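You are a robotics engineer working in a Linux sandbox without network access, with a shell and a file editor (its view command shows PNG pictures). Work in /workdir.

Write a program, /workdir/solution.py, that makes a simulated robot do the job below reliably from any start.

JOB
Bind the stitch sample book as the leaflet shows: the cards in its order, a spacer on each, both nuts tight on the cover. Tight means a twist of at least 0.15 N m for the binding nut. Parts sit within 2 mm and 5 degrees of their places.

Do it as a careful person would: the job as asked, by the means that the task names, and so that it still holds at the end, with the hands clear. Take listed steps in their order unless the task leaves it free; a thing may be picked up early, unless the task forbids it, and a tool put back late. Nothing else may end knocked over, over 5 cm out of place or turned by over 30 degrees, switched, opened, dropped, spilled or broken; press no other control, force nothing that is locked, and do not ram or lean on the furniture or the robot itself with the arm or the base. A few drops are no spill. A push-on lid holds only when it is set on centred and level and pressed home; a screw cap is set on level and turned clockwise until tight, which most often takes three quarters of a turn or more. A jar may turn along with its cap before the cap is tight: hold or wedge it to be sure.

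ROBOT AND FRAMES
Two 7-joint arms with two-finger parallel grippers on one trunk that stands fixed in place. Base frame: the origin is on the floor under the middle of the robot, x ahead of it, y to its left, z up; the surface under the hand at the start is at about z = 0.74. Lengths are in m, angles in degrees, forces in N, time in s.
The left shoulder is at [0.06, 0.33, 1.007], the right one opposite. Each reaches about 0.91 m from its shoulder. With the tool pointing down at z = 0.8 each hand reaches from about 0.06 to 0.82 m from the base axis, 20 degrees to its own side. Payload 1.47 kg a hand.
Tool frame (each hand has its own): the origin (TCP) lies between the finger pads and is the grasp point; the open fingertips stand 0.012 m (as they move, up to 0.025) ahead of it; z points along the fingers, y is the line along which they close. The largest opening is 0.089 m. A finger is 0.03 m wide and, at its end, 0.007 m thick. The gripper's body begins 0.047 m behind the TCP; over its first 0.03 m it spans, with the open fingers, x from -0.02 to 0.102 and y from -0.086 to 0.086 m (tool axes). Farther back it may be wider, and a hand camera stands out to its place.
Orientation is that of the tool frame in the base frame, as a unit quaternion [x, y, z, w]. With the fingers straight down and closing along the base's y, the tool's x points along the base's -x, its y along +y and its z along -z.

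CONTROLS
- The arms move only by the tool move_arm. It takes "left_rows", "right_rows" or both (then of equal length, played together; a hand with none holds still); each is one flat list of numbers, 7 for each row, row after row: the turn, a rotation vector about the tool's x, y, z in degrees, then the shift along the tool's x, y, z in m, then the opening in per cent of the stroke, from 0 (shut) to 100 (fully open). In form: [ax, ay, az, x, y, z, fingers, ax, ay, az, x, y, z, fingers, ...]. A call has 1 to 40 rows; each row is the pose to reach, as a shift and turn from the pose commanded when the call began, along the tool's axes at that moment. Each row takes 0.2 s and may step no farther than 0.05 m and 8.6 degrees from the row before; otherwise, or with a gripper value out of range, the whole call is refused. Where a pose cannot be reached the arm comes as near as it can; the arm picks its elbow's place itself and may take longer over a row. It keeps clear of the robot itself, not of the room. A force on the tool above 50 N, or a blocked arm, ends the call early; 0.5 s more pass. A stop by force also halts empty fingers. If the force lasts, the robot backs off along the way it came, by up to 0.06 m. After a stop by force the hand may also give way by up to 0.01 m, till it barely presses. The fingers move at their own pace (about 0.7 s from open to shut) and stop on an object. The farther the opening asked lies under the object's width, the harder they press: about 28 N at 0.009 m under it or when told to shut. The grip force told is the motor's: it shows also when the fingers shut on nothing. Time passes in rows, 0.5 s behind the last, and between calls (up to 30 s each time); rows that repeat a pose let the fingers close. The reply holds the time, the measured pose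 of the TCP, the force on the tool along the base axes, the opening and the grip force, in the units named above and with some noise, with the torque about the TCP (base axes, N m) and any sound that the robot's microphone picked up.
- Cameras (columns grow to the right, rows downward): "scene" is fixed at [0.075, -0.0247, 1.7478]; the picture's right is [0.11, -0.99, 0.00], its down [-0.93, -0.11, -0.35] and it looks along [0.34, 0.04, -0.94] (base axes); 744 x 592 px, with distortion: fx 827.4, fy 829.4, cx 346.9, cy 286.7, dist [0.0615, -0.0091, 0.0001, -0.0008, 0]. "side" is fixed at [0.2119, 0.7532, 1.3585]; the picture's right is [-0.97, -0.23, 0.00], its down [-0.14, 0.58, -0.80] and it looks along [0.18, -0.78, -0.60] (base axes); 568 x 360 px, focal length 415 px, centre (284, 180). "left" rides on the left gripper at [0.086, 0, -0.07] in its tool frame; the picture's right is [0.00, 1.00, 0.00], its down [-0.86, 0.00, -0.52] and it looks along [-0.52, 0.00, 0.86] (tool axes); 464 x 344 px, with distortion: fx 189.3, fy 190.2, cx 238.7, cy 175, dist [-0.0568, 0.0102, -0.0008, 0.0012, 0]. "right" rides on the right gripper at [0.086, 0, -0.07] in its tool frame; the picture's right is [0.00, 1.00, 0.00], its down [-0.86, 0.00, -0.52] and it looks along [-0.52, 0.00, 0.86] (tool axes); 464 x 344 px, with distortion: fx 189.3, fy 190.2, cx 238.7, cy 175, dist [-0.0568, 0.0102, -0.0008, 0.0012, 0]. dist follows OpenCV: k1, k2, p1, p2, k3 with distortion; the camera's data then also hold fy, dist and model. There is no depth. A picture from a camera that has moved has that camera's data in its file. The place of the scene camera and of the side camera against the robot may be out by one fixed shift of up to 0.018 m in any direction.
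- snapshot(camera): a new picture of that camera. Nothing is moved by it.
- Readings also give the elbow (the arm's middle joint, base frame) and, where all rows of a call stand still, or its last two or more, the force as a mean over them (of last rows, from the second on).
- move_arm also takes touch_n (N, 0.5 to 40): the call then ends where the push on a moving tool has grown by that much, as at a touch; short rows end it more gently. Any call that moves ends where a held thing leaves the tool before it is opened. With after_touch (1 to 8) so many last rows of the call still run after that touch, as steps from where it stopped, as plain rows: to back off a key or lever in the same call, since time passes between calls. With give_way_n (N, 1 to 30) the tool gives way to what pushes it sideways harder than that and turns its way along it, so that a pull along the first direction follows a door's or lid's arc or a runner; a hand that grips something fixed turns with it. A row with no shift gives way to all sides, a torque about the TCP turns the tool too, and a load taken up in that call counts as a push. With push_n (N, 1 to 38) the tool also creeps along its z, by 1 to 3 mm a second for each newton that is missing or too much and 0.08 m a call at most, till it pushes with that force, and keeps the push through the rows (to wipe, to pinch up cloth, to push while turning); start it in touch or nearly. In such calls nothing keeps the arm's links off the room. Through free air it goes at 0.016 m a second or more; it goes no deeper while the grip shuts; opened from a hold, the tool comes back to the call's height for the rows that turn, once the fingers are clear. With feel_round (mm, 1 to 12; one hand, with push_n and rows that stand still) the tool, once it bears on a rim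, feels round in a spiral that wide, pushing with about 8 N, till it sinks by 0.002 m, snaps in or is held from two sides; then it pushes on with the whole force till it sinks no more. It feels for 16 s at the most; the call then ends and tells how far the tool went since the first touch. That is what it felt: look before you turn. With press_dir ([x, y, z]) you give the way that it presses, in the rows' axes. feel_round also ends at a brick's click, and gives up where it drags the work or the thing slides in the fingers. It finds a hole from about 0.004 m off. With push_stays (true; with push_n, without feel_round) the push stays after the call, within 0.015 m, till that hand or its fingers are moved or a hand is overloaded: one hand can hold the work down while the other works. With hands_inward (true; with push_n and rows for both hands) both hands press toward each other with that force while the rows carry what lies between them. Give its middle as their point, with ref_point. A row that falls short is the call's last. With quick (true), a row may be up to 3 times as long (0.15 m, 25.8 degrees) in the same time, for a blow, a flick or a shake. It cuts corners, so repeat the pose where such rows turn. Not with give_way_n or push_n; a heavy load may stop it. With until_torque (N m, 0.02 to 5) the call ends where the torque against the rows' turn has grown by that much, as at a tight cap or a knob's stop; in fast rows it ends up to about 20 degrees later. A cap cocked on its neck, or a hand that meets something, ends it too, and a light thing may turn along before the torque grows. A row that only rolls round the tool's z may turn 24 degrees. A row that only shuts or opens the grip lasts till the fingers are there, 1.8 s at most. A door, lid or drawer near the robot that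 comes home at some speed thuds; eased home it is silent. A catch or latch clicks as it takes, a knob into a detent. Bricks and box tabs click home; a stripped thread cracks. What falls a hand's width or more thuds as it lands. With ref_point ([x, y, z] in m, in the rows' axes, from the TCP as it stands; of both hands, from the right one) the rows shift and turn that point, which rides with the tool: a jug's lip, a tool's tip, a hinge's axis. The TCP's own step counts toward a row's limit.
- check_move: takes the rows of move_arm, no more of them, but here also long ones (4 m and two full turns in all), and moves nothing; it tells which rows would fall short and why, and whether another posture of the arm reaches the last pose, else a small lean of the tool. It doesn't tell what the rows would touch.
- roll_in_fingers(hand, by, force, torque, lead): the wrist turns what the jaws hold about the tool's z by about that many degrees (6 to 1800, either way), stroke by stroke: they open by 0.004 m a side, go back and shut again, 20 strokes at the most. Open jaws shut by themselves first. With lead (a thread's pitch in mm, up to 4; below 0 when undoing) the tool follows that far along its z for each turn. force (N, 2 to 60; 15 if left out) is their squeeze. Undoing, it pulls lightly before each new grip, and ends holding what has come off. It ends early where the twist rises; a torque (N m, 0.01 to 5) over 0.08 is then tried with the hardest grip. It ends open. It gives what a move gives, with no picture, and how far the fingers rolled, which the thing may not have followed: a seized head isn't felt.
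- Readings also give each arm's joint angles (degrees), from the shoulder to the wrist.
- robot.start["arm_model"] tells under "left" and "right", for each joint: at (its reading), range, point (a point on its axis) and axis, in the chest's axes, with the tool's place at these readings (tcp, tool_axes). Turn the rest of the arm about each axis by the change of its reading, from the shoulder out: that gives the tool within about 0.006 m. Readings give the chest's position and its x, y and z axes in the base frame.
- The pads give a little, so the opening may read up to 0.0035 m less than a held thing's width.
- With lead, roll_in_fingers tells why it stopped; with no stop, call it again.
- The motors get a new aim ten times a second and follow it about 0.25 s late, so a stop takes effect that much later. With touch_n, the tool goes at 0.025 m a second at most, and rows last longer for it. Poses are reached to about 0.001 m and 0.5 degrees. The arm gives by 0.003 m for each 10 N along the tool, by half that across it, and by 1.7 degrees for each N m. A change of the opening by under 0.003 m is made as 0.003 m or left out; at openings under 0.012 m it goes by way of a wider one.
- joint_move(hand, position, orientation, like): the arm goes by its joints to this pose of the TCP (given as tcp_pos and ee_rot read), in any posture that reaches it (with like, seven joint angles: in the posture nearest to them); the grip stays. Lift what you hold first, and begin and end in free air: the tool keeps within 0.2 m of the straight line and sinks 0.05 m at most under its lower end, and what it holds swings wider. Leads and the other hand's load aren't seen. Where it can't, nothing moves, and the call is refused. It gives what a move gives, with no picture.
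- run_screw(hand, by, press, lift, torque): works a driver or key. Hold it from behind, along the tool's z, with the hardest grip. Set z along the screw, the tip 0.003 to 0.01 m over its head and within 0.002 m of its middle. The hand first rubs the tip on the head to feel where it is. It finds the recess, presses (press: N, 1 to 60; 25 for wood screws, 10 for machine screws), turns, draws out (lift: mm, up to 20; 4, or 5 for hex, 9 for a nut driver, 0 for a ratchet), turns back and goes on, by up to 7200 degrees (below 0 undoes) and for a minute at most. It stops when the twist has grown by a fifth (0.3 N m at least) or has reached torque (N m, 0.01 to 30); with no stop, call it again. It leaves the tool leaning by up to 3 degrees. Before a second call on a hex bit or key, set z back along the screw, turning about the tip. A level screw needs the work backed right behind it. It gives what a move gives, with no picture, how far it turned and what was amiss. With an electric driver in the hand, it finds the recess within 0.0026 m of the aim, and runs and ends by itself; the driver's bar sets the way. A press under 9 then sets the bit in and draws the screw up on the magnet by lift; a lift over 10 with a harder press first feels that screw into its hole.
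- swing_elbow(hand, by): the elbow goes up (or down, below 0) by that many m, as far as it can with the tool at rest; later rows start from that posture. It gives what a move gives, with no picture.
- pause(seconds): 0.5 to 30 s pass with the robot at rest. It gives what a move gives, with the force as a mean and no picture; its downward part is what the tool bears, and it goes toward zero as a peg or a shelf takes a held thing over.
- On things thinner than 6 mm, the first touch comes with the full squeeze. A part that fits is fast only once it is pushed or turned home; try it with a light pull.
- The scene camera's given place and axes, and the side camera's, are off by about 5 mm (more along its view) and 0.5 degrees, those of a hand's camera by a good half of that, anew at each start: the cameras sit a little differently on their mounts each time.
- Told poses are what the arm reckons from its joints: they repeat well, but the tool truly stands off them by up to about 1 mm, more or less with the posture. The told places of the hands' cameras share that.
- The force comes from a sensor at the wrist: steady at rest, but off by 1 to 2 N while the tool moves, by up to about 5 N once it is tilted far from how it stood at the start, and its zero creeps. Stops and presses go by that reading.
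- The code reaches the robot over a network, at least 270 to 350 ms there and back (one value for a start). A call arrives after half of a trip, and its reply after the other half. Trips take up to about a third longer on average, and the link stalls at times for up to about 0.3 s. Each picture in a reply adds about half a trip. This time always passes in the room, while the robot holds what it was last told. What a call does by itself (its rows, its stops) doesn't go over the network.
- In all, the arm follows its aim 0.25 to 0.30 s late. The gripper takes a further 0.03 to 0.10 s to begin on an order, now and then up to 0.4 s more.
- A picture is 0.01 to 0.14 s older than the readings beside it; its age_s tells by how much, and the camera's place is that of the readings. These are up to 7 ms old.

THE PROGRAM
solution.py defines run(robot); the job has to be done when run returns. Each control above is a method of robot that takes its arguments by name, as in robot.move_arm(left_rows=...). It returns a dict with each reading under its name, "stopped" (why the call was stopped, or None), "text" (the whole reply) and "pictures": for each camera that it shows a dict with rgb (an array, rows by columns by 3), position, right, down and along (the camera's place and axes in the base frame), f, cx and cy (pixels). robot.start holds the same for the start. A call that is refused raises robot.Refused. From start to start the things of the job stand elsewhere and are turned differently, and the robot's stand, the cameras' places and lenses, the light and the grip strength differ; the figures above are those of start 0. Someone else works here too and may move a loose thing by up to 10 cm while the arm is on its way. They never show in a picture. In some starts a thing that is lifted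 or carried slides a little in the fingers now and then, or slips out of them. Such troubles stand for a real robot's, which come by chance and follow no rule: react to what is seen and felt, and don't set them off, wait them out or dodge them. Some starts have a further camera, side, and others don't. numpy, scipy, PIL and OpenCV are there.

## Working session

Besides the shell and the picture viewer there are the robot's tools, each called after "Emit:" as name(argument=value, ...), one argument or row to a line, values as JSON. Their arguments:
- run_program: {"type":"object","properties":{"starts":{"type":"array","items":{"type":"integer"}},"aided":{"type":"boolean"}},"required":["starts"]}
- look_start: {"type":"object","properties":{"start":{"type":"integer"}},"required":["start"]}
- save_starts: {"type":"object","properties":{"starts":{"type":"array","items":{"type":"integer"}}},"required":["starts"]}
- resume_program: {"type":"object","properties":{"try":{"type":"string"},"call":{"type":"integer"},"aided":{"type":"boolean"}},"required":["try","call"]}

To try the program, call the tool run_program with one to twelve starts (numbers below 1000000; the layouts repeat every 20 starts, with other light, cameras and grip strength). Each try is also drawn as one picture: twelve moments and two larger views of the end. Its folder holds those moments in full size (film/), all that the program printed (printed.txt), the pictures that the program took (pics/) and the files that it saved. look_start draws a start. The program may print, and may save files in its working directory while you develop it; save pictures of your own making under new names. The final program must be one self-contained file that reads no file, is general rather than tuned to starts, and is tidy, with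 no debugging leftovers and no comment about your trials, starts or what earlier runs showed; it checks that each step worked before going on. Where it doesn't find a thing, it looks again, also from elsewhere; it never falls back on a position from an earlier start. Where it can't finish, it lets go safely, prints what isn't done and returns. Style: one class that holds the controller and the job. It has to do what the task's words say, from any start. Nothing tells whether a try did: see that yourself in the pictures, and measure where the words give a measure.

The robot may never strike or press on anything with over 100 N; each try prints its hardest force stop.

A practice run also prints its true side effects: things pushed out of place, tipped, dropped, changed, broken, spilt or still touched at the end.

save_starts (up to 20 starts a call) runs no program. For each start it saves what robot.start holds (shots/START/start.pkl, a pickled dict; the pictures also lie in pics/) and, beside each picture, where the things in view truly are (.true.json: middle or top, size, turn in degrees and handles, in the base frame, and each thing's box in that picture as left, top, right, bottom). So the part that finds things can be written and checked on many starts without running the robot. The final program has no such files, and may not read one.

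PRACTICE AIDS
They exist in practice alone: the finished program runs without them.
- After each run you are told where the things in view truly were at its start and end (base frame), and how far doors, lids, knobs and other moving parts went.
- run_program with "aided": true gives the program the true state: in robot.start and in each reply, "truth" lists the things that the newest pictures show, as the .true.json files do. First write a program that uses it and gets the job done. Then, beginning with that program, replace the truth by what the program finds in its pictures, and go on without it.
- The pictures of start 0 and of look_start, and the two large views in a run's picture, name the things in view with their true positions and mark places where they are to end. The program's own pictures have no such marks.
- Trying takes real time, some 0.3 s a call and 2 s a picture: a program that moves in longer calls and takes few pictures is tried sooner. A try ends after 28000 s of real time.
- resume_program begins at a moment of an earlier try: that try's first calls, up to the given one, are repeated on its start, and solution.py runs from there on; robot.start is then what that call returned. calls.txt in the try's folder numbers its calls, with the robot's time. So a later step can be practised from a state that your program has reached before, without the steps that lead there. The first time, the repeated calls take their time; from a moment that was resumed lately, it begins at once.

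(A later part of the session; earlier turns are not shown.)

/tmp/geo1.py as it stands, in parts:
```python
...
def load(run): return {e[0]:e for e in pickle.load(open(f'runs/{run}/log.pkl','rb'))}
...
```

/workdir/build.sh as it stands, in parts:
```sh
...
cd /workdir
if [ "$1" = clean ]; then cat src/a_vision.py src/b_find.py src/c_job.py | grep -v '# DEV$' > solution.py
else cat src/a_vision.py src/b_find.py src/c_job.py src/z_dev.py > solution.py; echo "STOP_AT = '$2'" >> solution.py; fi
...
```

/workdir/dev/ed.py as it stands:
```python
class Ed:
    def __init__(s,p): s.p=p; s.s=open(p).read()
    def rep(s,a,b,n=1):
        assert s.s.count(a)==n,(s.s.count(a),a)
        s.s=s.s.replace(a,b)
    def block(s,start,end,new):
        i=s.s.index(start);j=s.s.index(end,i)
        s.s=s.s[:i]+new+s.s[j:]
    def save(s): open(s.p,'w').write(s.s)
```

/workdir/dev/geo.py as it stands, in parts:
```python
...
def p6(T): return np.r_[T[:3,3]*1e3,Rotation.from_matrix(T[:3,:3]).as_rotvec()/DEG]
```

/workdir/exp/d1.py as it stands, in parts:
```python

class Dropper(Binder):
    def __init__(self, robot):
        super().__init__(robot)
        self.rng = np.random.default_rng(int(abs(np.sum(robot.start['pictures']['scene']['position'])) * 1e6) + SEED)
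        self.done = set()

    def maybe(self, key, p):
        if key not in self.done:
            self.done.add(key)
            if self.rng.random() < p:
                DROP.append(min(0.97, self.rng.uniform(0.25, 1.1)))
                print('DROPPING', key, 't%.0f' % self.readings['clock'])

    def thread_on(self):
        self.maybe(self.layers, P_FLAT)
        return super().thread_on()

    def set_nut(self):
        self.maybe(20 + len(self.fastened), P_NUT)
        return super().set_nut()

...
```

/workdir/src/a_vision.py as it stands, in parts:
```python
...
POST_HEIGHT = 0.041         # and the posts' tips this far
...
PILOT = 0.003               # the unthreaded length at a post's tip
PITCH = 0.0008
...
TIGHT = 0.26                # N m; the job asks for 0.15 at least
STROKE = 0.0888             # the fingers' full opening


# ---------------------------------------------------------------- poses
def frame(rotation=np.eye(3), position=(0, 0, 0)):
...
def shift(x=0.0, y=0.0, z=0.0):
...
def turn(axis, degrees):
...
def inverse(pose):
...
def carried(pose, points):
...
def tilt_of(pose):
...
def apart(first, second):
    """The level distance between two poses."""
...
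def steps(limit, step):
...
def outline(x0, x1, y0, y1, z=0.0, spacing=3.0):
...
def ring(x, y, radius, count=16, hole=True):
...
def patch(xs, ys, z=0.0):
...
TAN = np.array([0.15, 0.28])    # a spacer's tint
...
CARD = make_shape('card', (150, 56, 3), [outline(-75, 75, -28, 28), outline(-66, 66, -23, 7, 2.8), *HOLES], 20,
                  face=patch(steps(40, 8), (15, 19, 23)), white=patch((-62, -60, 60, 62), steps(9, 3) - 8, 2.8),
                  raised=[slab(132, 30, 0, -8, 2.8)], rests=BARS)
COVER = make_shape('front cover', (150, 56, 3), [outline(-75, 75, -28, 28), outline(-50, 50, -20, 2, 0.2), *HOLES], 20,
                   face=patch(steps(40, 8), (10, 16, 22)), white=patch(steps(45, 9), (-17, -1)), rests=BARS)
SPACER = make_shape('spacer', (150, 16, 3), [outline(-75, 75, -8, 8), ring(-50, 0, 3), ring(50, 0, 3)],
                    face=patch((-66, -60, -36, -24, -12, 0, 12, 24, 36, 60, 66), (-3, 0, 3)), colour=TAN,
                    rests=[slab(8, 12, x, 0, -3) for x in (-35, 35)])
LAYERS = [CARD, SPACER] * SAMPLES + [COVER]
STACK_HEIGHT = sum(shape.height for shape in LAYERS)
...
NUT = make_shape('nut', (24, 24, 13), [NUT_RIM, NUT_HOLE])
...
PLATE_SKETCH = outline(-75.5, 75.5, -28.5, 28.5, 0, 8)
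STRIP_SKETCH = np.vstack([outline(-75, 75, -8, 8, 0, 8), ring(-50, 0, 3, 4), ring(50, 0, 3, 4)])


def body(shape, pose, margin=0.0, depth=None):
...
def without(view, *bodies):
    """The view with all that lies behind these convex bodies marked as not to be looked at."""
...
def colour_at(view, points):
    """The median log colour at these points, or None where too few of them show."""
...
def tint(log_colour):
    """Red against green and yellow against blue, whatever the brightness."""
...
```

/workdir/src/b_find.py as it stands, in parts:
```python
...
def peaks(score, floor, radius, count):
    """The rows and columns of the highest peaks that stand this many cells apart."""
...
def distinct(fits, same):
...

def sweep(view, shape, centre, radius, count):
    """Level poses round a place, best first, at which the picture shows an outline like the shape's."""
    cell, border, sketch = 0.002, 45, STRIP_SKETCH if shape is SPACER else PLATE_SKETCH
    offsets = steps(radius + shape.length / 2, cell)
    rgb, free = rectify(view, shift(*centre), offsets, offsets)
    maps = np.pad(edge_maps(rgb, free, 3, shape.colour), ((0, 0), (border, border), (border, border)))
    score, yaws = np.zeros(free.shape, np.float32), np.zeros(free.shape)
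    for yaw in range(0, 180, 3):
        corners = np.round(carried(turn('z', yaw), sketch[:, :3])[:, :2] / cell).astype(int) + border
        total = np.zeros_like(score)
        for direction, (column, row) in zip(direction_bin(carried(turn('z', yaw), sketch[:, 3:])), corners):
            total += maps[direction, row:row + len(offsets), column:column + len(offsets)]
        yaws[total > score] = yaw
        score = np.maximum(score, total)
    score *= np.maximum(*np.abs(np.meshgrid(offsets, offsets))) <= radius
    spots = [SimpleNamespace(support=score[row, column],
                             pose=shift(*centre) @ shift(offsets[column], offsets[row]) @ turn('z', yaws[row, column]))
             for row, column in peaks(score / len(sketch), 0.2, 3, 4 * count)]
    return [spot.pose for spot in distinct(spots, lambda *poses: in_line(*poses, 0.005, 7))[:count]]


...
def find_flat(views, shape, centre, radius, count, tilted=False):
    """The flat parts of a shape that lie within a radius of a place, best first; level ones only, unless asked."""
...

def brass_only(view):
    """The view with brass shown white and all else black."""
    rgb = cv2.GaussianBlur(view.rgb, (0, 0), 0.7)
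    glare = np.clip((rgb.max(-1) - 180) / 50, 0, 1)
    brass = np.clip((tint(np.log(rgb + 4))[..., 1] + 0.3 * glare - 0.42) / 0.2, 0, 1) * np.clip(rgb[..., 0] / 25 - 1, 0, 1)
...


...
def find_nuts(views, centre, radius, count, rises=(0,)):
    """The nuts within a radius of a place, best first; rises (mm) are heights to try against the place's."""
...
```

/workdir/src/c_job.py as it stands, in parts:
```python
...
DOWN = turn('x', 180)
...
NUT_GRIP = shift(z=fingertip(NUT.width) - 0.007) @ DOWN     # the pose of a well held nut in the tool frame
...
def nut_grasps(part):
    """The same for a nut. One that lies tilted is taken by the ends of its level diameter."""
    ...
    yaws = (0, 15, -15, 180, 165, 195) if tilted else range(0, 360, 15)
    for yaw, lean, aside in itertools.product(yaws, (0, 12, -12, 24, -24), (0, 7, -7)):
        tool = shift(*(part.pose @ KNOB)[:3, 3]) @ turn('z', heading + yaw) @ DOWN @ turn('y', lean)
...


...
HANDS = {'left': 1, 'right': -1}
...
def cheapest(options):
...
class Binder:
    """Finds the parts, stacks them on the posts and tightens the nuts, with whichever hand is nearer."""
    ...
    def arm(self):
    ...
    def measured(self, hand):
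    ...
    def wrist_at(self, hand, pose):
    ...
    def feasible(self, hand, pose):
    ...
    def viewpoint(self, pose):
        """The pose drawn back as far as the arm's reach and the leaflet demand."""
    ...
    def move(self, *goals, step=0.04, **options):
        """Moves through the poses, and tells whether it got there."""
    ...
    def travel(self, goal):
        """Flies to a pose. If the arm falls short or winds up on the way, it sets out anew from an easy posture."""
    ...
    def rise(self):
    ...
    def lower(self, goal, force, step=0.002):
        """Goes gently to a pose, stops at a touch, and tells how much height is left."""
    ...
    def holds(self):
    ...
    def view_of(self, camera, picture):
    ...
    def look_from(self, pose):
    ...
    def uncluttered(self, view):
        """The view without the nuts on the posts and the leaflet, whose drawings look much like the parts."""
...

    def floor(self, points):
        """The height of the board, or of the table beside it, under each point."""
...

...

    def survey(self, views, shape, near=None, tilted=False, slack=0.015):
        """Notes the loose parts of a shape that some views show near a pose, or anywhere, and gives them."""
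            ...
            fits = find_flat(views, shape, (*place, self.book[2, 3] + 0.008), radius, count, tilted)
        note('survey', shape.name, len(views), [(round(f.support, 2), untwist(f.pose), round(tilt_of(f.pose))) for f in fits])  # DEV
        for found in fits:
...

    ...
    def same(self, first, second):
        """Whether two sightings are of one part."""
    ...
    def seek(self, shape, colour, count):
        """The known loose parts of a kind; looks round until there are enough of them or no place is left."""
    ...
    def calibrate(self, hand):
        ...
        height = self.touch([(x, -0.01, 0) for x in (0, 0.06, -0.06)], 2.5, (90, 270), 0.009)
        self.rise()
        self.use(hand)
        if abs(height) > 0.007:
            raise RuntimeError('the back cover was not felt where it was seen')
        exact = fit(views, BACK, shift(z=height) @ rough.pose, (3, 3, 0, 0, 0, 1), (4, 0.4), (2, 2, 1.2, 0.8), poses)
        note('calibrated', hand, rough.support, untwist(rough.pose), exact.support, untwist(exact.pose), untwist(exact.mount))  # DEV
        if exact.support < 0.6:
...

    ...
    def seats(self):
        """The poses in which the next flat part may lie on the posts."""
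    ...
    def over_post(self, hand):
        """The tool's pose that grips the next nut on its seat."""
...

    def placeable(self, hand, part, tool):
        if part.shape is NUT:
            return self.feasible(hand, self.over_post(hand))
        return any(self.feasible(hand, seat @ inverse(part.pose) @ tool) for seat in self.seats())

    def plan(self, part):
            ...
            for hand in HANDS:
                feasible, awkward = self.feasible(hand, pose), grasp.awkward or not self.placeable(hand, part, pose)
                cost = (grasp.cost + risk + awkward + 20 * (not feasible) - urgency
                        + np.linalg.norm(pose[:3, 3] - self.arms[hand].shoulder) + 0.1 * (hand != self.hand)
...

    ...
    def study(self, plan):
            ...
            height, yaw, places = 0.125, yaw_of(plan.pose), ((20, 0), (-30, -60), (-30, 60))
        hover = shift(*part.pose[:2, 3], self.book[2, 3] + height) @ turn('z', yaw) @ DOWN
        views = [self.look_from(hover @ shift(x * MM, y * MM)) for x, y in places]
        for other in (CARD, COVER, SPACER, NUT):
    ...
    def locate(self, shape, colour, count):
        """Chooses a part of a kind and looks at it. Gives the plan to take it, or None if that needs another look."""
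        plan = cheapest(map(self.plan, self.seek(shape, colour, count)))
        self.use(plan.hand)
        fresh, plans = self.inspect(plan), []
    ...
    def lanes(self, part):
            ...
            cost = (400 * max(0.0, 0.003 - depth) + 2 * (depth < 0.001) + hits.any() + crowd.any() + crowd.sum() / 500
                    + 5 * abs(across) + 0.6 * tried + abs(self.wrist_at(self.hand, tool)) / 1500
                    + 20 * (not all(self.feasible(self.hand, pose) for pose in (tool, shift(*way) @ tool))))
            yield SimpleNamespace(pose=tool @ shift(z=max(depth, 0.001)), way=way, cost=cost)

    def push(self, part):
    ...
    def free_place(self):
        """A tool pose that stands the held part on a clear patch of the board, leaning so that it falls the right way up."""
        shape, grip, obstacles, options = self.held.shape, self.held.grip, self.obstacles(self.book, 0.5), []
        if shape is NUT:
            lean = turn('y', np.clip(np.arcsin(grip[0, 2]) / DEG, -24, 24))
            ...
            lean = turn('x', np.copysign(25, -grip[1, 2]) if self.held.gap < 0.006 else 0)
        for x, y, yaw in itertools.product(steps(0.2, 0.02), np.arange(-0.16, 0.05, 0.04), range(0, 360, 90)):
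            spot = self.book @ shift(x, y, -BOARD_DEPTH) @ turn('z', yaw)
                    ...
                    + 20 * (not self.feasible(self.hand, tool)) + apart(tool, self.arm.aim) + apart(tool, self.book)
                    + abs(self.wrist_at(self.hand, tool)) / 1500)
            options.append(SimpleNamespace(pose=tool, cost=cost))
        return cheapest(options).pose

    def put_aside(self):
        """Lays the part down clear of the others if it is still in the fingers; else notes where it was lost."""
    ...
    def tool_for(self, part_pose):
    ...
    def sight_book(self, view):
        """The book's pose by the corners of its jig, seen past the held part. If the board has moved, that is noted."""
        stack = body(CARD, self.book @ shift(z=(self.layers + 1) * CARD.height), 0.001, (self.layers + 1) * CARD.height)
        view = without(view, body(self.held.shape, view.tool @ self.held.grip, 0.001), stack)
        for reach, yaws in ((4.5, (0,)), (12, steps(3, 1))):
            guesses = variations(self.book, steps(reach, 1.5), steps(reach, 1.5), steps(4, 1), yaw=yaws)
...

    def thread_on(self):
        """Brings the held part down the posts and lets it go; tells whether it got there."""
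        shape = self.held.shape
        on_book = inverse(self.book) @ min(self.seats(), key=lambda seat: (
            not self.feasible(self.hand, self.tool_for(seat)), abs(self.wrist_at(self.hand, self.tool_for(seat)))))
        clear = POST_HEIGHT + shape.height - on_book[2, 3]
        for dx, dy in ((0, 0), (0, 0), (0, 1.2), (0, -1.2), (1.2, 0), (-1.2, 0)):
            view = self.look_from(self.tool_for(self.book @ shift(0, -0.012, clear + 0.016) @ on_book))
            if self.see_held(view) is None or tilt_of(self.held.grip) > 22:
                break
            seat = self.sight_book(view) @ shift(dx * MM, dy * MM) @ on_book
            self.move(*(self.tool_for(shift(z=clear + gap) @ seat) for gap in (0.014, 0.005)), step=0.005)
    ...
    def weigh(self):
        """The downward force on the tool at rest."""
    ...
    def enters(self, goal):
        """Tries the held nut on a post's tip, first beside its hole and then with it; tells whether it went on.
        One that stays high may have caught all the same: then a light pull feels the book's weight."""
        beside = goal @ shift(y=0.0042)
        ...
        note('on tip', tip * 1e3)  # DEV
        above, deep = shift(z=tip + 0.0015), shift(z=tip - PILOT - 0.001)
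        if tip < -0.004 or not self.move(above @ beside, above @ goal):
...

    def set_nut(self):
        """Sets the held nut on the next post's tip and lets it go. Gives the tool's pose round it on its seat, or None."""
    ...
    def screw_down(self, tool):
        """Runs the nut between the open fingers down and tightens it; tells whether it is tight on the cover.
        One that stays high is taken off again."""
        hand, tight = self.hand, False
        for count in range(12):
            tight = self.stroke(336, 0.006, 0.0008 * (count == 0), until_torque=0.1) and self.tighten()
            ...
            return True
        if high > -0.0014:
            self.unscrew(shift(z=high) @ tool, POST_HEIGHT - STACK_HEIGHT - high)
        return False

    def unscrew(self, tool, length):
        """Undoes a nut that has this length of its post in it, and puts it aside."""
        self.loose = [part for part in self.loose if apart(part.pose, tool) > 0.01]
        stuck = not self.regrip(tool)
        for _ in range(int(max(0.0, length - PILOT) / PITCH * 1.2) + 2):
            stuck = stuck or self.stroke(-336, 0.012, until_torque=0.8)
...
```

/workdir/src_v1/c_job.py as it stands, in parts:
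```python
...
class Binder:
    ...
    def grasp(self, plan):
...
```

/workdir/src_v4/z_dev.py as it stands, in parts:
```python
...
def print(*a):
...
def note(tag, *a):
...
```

```bash
cd /workdir && cat > /tmp/e4.py <<'E'
import sys; sys.path.insert(0,'dev')
from ed import Ed
e=Ed('src/a_vision.py')
e.rep('''STRIP_SKETCH = np.vstack([outline(-75, 75, -8, 8, 0, 8), ring(-50, 0, 3, 4), ring(50, 0, 3, 4)])
''','''STRIP_SKETCH = np.vstack([outline(-75, 75, -8, 8, 0, 8), ring(-50, 0, 3, 4), ring(50, 0, 3, 4)])
LINE_SKETCH = outline(-75, 75, -2.5, 2.5, 0, 8)
''')
e.rep('''STROKE = 0.0888             # the fingers' full opening
''','''STROKE = 0.0888             # the fingers' full opening
PATIENCE = 2200             # s; after this long the job is given up
''')
e.save()
e=Ed('src/b_find.py')
e.rep('''def sweep(view, shape, centre, radius, count):
    """Level poses round a place, best first, at which the picture shows an outline like the shape's."""
    cell, border, sketch = 0.002, 45, STRIP_SKETCH if shape is SPACER else PLATE_SKETCH
''','''def sweep(view, shape, sketch, centre, radius, count, least=0.2):
    """Level poses round a place, best first, at which the picture shows an outline like this sketch of a shape."""
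    cell, border = 0.002, 45
''')
e.rep("peaks(score / len(sketch), 0.2, 3, 4 * count)","peaks(score / len(sketch), least, 3, 4 * count)")
e.rep("sweep(view, shape, centre, radius, count):","sweep(view, shape, STRIP_SKETCH if shape is SPACER else PLATE_SKETCH, centre, radius, count):")
e.rep('''def brass_only(view):''','''def find_standing(view, centre, radius):
    """Rough poses of spacers that stand on a long edge: tan lines with nothing tan beside them or past their ends."""
    surroundings = ([patch(steps(60, 12), (y,)) for y in (-14, 14)]
                    + [patch((x - 4, x, x + 4), (-2, 0, 2)) for x in (-92, 92)])
    for pose in sweep(view, SPACER, LINE_SKETCH, centre, radius, 40, 0.6):
        colours = [colour_at(view, carried(pose, points)) for points in surroundings]
        if all(colour is not None and np.linalg.norm(tint(colour) - TAN) > 0.15 for colour in colours):
            yield SimpleNamespace(shape=SPACER, pose=pose @ turn('x', 90), support=0.5, tint=None)


def brass_only(view):''')
e.save()
e=Ed('src/c_job.py')
e.rep("(0, 12, -12, 24, -24), (0, 7, -7)):","(0, 12, -12, 24, -24), (0, 7, -7, 12, -12)):")
e.rep('''    def floor(self, points):''','''    def stack(self, layers):
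        """The corners of the back cover with so many parts on it."""
        return body(CARD, self.book @ shift(z=layers * CARD.height), 0.001, layers * CARD.height)

    def floor(self, points):''')
e.rep('''        stack = body(CARD, self.book @ shift(z=(self.layers + 1) * CARD.height), 0.001, (self.layers + 1) * CARD.height)
        view = without(view, body(self.held.shape, view.tool @ self.held.grip, 0.001), stack)
''','''        view = without(view, body(self.held.shape, view.tool @ self.held.grip, 0.001), self.stack(self.layers + 1))
''')
e.block('''    def survey(''','''        note('survey',''','''    def sight_nuts(self, views, place, radius, count):
        """The nuts round a place: those that lie low, where the book may hide part of them, and those on the book."""
        rises, x, y, z = range(-9, 19, 3) if len(views) > 1 else (0,), *self.book[:3, 3]
        fits = find_nuts([without(view, self.stack(self.layers)) for view in views], (*place, z + 0.006), radius, count, rises)
        if self.layers == len(LAYERS):
            high = find_nuts(views, (x, y, z + STACK_HEIGHT + 0.009), 0.08, 2, rises)
            fits += [found for found in high if found.pose[2, 3] > z + STACK_HEIGHT]
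        return distinct(fits, lambda *poses: apart(*poses) < 0.02)

    def survey(self, views, shape, near=None, tilted=False, slack=0.015):
        """Notes the loose parts of a shape that some views show near a pose, or anywhere, and gives them."""
        views = [self.uncluttered(view) for view in views]
        place, radius, count = ((0.5, 0.0), 0.5, 14) if near is None else (near[:2, 3], 0.13, 6)
        centre = (*place, self.book[2, 3] + 0.008)
        if shape is NUT:
            fits = self.sight_nuts(views, place, radius, count // 2 + 1)
        else:
            fits = find_flat(views, shape, centre, radius, count, tilted)
        if shape is SPACER and tilted and near is None:
            fits += [found for found in find_standing(views[0], centre, radius)
                     if not any(self.same(part, found) for part in fits + self.loose)]
''')
e.rep('''        hover = shift(*part.pose[:2, 3], self.book[2, 3] + height) @ turn('z', yaw) @ DOWN
''','''        if shape is NUT and apart(part.pose, self.book) < 0.11:
            height += 0.025
        hover = shift(*part.pose[:2, 3], self.book[2, 3] + height) @ turn('z', yaw) @ DOWN
''')
e.rep('''        plan = cheapest(map(self.plan, self.seek(shape, colour, count)))
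''','''        if self.readings['clock'] > PATIENCE:
            raise RuntimeError('the job was taking too long')
        plan = cheapest(map(self.plan, self.seek(shape, colour, count)))
''')
e.rep('''    def placeable(self, hand, part, tool):
        if part.shape is NUT:
            return self.feasible(hand, self.over_post(hand))
        return any(self.feasible(hand, seat @ inverse(part.pose) @ tool) for seat in self.seats())
''','''    def placeable(self, hand, shape, grip):
        """Whether a hand can bring a part to its place, given the part's pose in the tool frame."""
        if shape is NUT:
            return self.feasible(hand, self.over_post(hand))
        return any(self.feasible(hand, seat @ inverse(grip)) for seat in self.seats())
''')
e.rep('''                feasible, awkward = self.feasible(hand, pose), grasp.awkward or not self.placeable(hand, part, pose)
''','''                feasible = self.feasible(hand, pose)
                awkward = grasp.awkward or not self.placeable(hand, shape, inverse(pose) @ part.pose)
''')
e.rep('''        """A tool pose that stands the held part on a clear patch of the board, leaning so that it falls the right way up."""
''','''        """A tool pose that stands the held part on a clear patch of the board, leaning so that it falls the right way up.
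        A hand that can bring the part to its place has to reach that patch."""
''')
e.rep('''        for x, y, yaw in itertools.product(steps(0.2, 0.02)''','''        takers = [(hand, way) for hand in HANDS for way in (DOWN, turn('z', 180) @ DOWN) if self.placeable(hand, shape, way)]
        for x, y, yaw in itertools.product(steps(0.2, 0.02)''')
e.rep('''                    + abs(self.wrist_at(self.hand, tool)) / 1500)
            options.append(SimpleNamespace(pose=tool, cost=cost))
        return cheapest(options).pose''','''                    + abs(self.wrist_at(self.hand, tool)) / 1500
                    + 3 * (not any(self.feasible(hand, shift(z=0.06) @ spot @ way) for hand, way in takers)))
            options.append(SimpleNamespace(pose=tool, cost=cost))
        return cheapest(options).pose''')
e.rep('''        for dx, dy in ((0, 0), (0, 0), (0, 1.2), (0, -1.2), (1.2, 0), (-1.2, 0)):
            view = self.look_from(self.tool_for(self.book @ shift(0, -0.012, clear + 0.016) @ on_book))
''','''        hover = shift(0, -0.012, clear + 0.016) @ on_book
        if shape is not SPACER:     # a wide part comes in over the book's end, not across the posts
            end = np.clip(carried(inverse(self.book), self.arm.aim[:3, 3])[0], -0.17, 0.17)
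            self.travel(self.viewpoint(self.tool_for(self.book @ shift(x=end) @ hover)))
        for dx, dy in ((0, 0), (0, 0), (0, 1.2), (0, -1.2), (1.2, 0), (-1.2, 0)):
            if not self.holds():
                break
            view = self.look_from(self.tool_for(self.book @ hover))
''')
e.rep('''            self.rise()
            if not self.holds():
                break
        self.put_aside()
        return False
''','''            self.rise()
        self.put_aside()
        return False
''')
e.block('''        above, deep = shift(z=tip + 0.0015)''','''    def set_nut(''','''        above = shift(z=tip + 0.0015)
        if tip < -0.004 or not self.move(above @ beside, above @ goal):
            return False
        free = self.weigh()
        for depth, force in ((PILOT + 0.001, 3), (PILOT + 0.0025, 5)):
            sunk = depth - self.lower(shift(z=tip - depth) @ goal, force, 0.0012)
            if not self.holds():
                return False
            if sunk > 0.0015 and (self.readings['stopped'] or self.weigh() < free - 1.5):
                return True
        caught = self.move(above @ goal) and self.weigh() > free + 0.7
        if caught:
            self.lower(shift(z=tip - PILOT - 0.001) @ goal, 4, 0.0012)
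        return caught

''')
e.rep('''        """Tries the held nut on a post's tip, first beside its hole and then with it; tells whether it went on.
        One that stays high may have caught all the same: then a light pull feels the book's weight."""''',
'''        """Tries the held nut on a post's tip, beside its hole and then with it; tells whether it came to bear on the thread.
        One that doesn't seem to may have caught all the same: then a light pull feels the book's weight."""''')
e.rep('''        One that stays high is taken off again."""
        hand, tight = self.hand, False
        for count in range(12):''','''        One that jams high up, or spins freely on the cover, is taken off again."""
        hand, tight = self.hand, False
        for count in range(int((self.arm.aim[2, 3] - tool[2, 3] + 0.004) / PITCH)):''')
e.rep('''        if high > -0.0014:
            self.unscrew(shift(z=high) @ tool, POST_HEIGHT - STACK_HEIGHT - high)
''','''        if tight and high > 0 or abs(high) < 0.0014:
            self.unscrew(shift(z=high) @ tool, (POST_HEIGHT - STACK_HEIGHT - PILOT - high) * tight)
''')
e.rep("has this length of its post in it","has this length of thread in it")
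e.rep("max(0.0, length - PILOT) / PITCH","max(0.0, length) / PITCH")
e.save()
E
python3 /tmp/e4.py && ./build.sh dev '' && cat > dev/t6.py <<'E'
exec(open('dev/z1.py').read().split("if __name__")[0])
def setup(run,stage='ready'):
    b=Binder.__new__(Binder); vars(b).update(pickle.load(open(f'runs/{run}/state_{stage}.pkl','rb')))
    for part in b.loose: part.shape=next(s for s in (CARD,COVER,SPACER,NUT) if s.name==part.shape.name)
    return b,load(run)
def views_of(b,L,ids):
    out=[]
    for i in ids:
        t,c,r,last=L[i];b.readings=last
        if c in HANDS: b.hand=c;b.book=b.arm.book;b.arm.aim=b.measured(c)
        out.append(b.view_of(c,r['pictures'][c]))
    return out
def show(fs): return ' '.join('%.2f(%.1f,%.1f,%.1f,t%d,%s)'%(f.support,*f.pose[:3,3]*1e3,tilt_of(f.pose),'S' if getattr(f,'stray',0) else '') for f in fs)
def showplan(p): return (p.hand,round(p.cost,2),'A'*bool(p.awkward)+'S'*bool(p.shallow)+'B'*bool(p.blocked),p6(inverse(p.part.pose)@p.pose@DOWN))
E
cat > dev/t7.py <<'E'
exec(open('dev/t6.py').read())
b,L=setup('023_start6');b.layers=9
for i in [182,183,184,185,186,187,190,191,192,203,204,206,208,209,210,212]:
    v=b.uncluttered(views_of(b,L,[i])[0]);print(i,show(find_standing(v,(.5,0,b.book[2,3]+.008),.5)))
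b,L=setup('023_start2','stacked');b.fastened=[0];b.loose=[]
for ids in ((79,80,81),(82,83,84),(85,),(86,),(87,),(88,),(89,),(90,),(93,),(94,)):
    t0=time.time();fs=b.survey(views_of(b,L,ids),NUT,shift(.6,-.08) if len(ids)>1 else None,True,.004);print(ids,show(fs),[showplan(b.plan(f)) for f in fs],round(time.time()-t0,1));b.loose=[]
b,L=setup('023_start18','stacked');b.fastened=[0];b.loose=[];views_of(b,L,[125])
b.held=SimpleNamespace(shape=NUT,grip=NUT_GRIP,gap=.023);t0=time.time();print(p6(b.free_place()),time.time()-t0)
E
python3 dev/t7.py
```

```text
1903 solution.py
182 
183 0.50(400.0,-258.0,757.6,t89,)
184 
185 0.50(398.0,-268.0,758.0,t89,) 0.50(500.0,-148.0,758.0,t89,)
186 0.50(404.0,-258.0,758.0,t89,)
187 0.50(502.0,-140.0,758.0,t89,) 0.50(296.0,188.0,758.0,t89,)
190 
191 0.50(502.0,-140.0,757.6,t89,) 0.50(400.0,-258.0,757.6,t89,)
192 
203 0.50(400.0,-268.0,757.6,t89,) 0.50(502.0,-148.0,757.6,t89,)
204 
206 0.50(398.0,-270.0,758.0,t89,) 0.50(502.0,-146.0,758.0,t89,)
208 0.50(502.0,-138.0,757.6,t89,) 0.50(400.0,-258.0,757.6,t89,)
209 
210 
212 0.50(502.0,-138.0,758.0,t89,) 0.50(288.0,190.0,758.0,t89,) 0.50(396.0,186.0,758.0,t89,)
survey nut 3 ((0.56 [598.7 -82.2 802.3 | -0.22 0.09 0.00] 0))
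(79, 80, 81) 0.56(598.7,-82.2,802.3,t0,S) [('right', np.float64(-13.38), 'A', array([-0.04, -0.08, 17.9 ,  0.1 , -0.24, 90.  ]))] 2.1
survey nut 3 ((0.49 [614.9 -71.0 757.7 | 69.14 69.69 69.57] 90))
(82, 83, 84) 0.49(614.9,-71.0,757.7,t89,S) [('right', np.float64(-9.44), 'A', array([  0.  ,  19.99,   7.37, -60.44, -60.44, -74.5 ]))] 1.8
survey nut 1 ()
(85,)  [] 0.4
survey nut 1 ()
(86,)  [] 0.3
survey nut 1 ()
(87,)  [] 0.3
survey nut 1 ()
(88,)  [] 0.4
survey nut 1 ((0.55 [605.2 -70.1 759.9 | -0.01 0.01 0.00] 0))
(89,) 0.55(605.2,-70.1,759.9,t0,) [('right', np.float64(6.06), 'A', array([16.29,  0.  , 14.93, -0.  , 12.  ,  0.  ]))] 0.7
survey nut 1 ()
(90,)  [] 0.3
survey nut 1 ((0.55 [605.4 -70.7 759.2 | 0.04 -0.02 0.00] 0))
(93,) 0.55(605.4,-70.7,759.2,t0,) [('right', np.float64(5.96), 'A', array([16.29,  0.  , 14.93, -0.  , 12.  ,  0.  ]))] 0.7
survey nut 1 ()
(94,)  [] 0.3
[ 582.97 -109.09  777.88  180.     -0.22   -0.  ] 0.18960237503051758
```

```bash
cd /workdir && cat > /tmp/e5.py <<'E'
import sys; sys.path.insert(0,'dev')
from ed import Ed
e=Ed('src/c_job.py')
e.rep("find_standing(views[0], centre, radius)","find_standing(without(views[0], self.stack(self.layers)), centre, radius)")
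e.save()
E
python3 /tmp/e5.py && ./build.sh dev '' && (echo 'SEED=2; P_FLAT=0.3; P_NUT=0.4'; cat exp/d1.py) >> solution.py && python3 - <<'E'
s=open('/workdir/solution.py').read()
s=s.replace("""    def thread_on(self):
        self.maybe(self.layers, P_FLAT)
        return super().thread_on()
""","""    def thread_on(self):
        self.fresh = True
        if self.held.shape is SPACER or self.rng.random() < 0.6:
            self.maybe(self.layers, P_FLAT)
        return super().thread_on()

    def look_from(self, pose):
        if self.held and self.held.shape is not NUT:
            self.maybe(self.layers, P_FLAT)
        return super().look_from(pose)
""")
open('/workdir/solution.py','w').write(s)
open('/workdir/exp/d1.py','w').write(s[s.index('\nclass Dropper'):])
E
tail -32 solution.py
```

```text
1903 solution.py
STOP_AT = ''
SEED=2; P_FLAT=0.3; P_NUT=0.4

class Dropper(Binder):
    def __init__(self, robot):
        super().__init__(robot)
        self.rng = np.random.default_rng(int(abs(np.sum(robot.start['pictures']['scene']['position'])) * 1e6) + SEED)
        self.done = set()

    def maybe(self, key, p):
        if key not in self.done:
            self.done.add(key)
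            if self.rng.random() < p:
                DROP.append(min(0.97, self.rng.uniform(0.25, 1.1)))
                print('DROPPING', key, 't%.0f' % self.readings['clock'])

    def thread_on(self):
        self.fresh = True
        if self.held.shape is SPACER or self.rng.random() < 0.6:
            self.maybe(self.layers, P_FLAT)
        return super().thread_on()

    def look_from(self, pose):
        if self.held and self.held.shape is not NUT:
            self.maybe(self.layers, P_FLAT)
        return super().look_from(pose)

    def set_nut(self):
        self.maybe(20 + len(self.fastened), P_NUT)
        return super().set_nut()

make = Dropper
```

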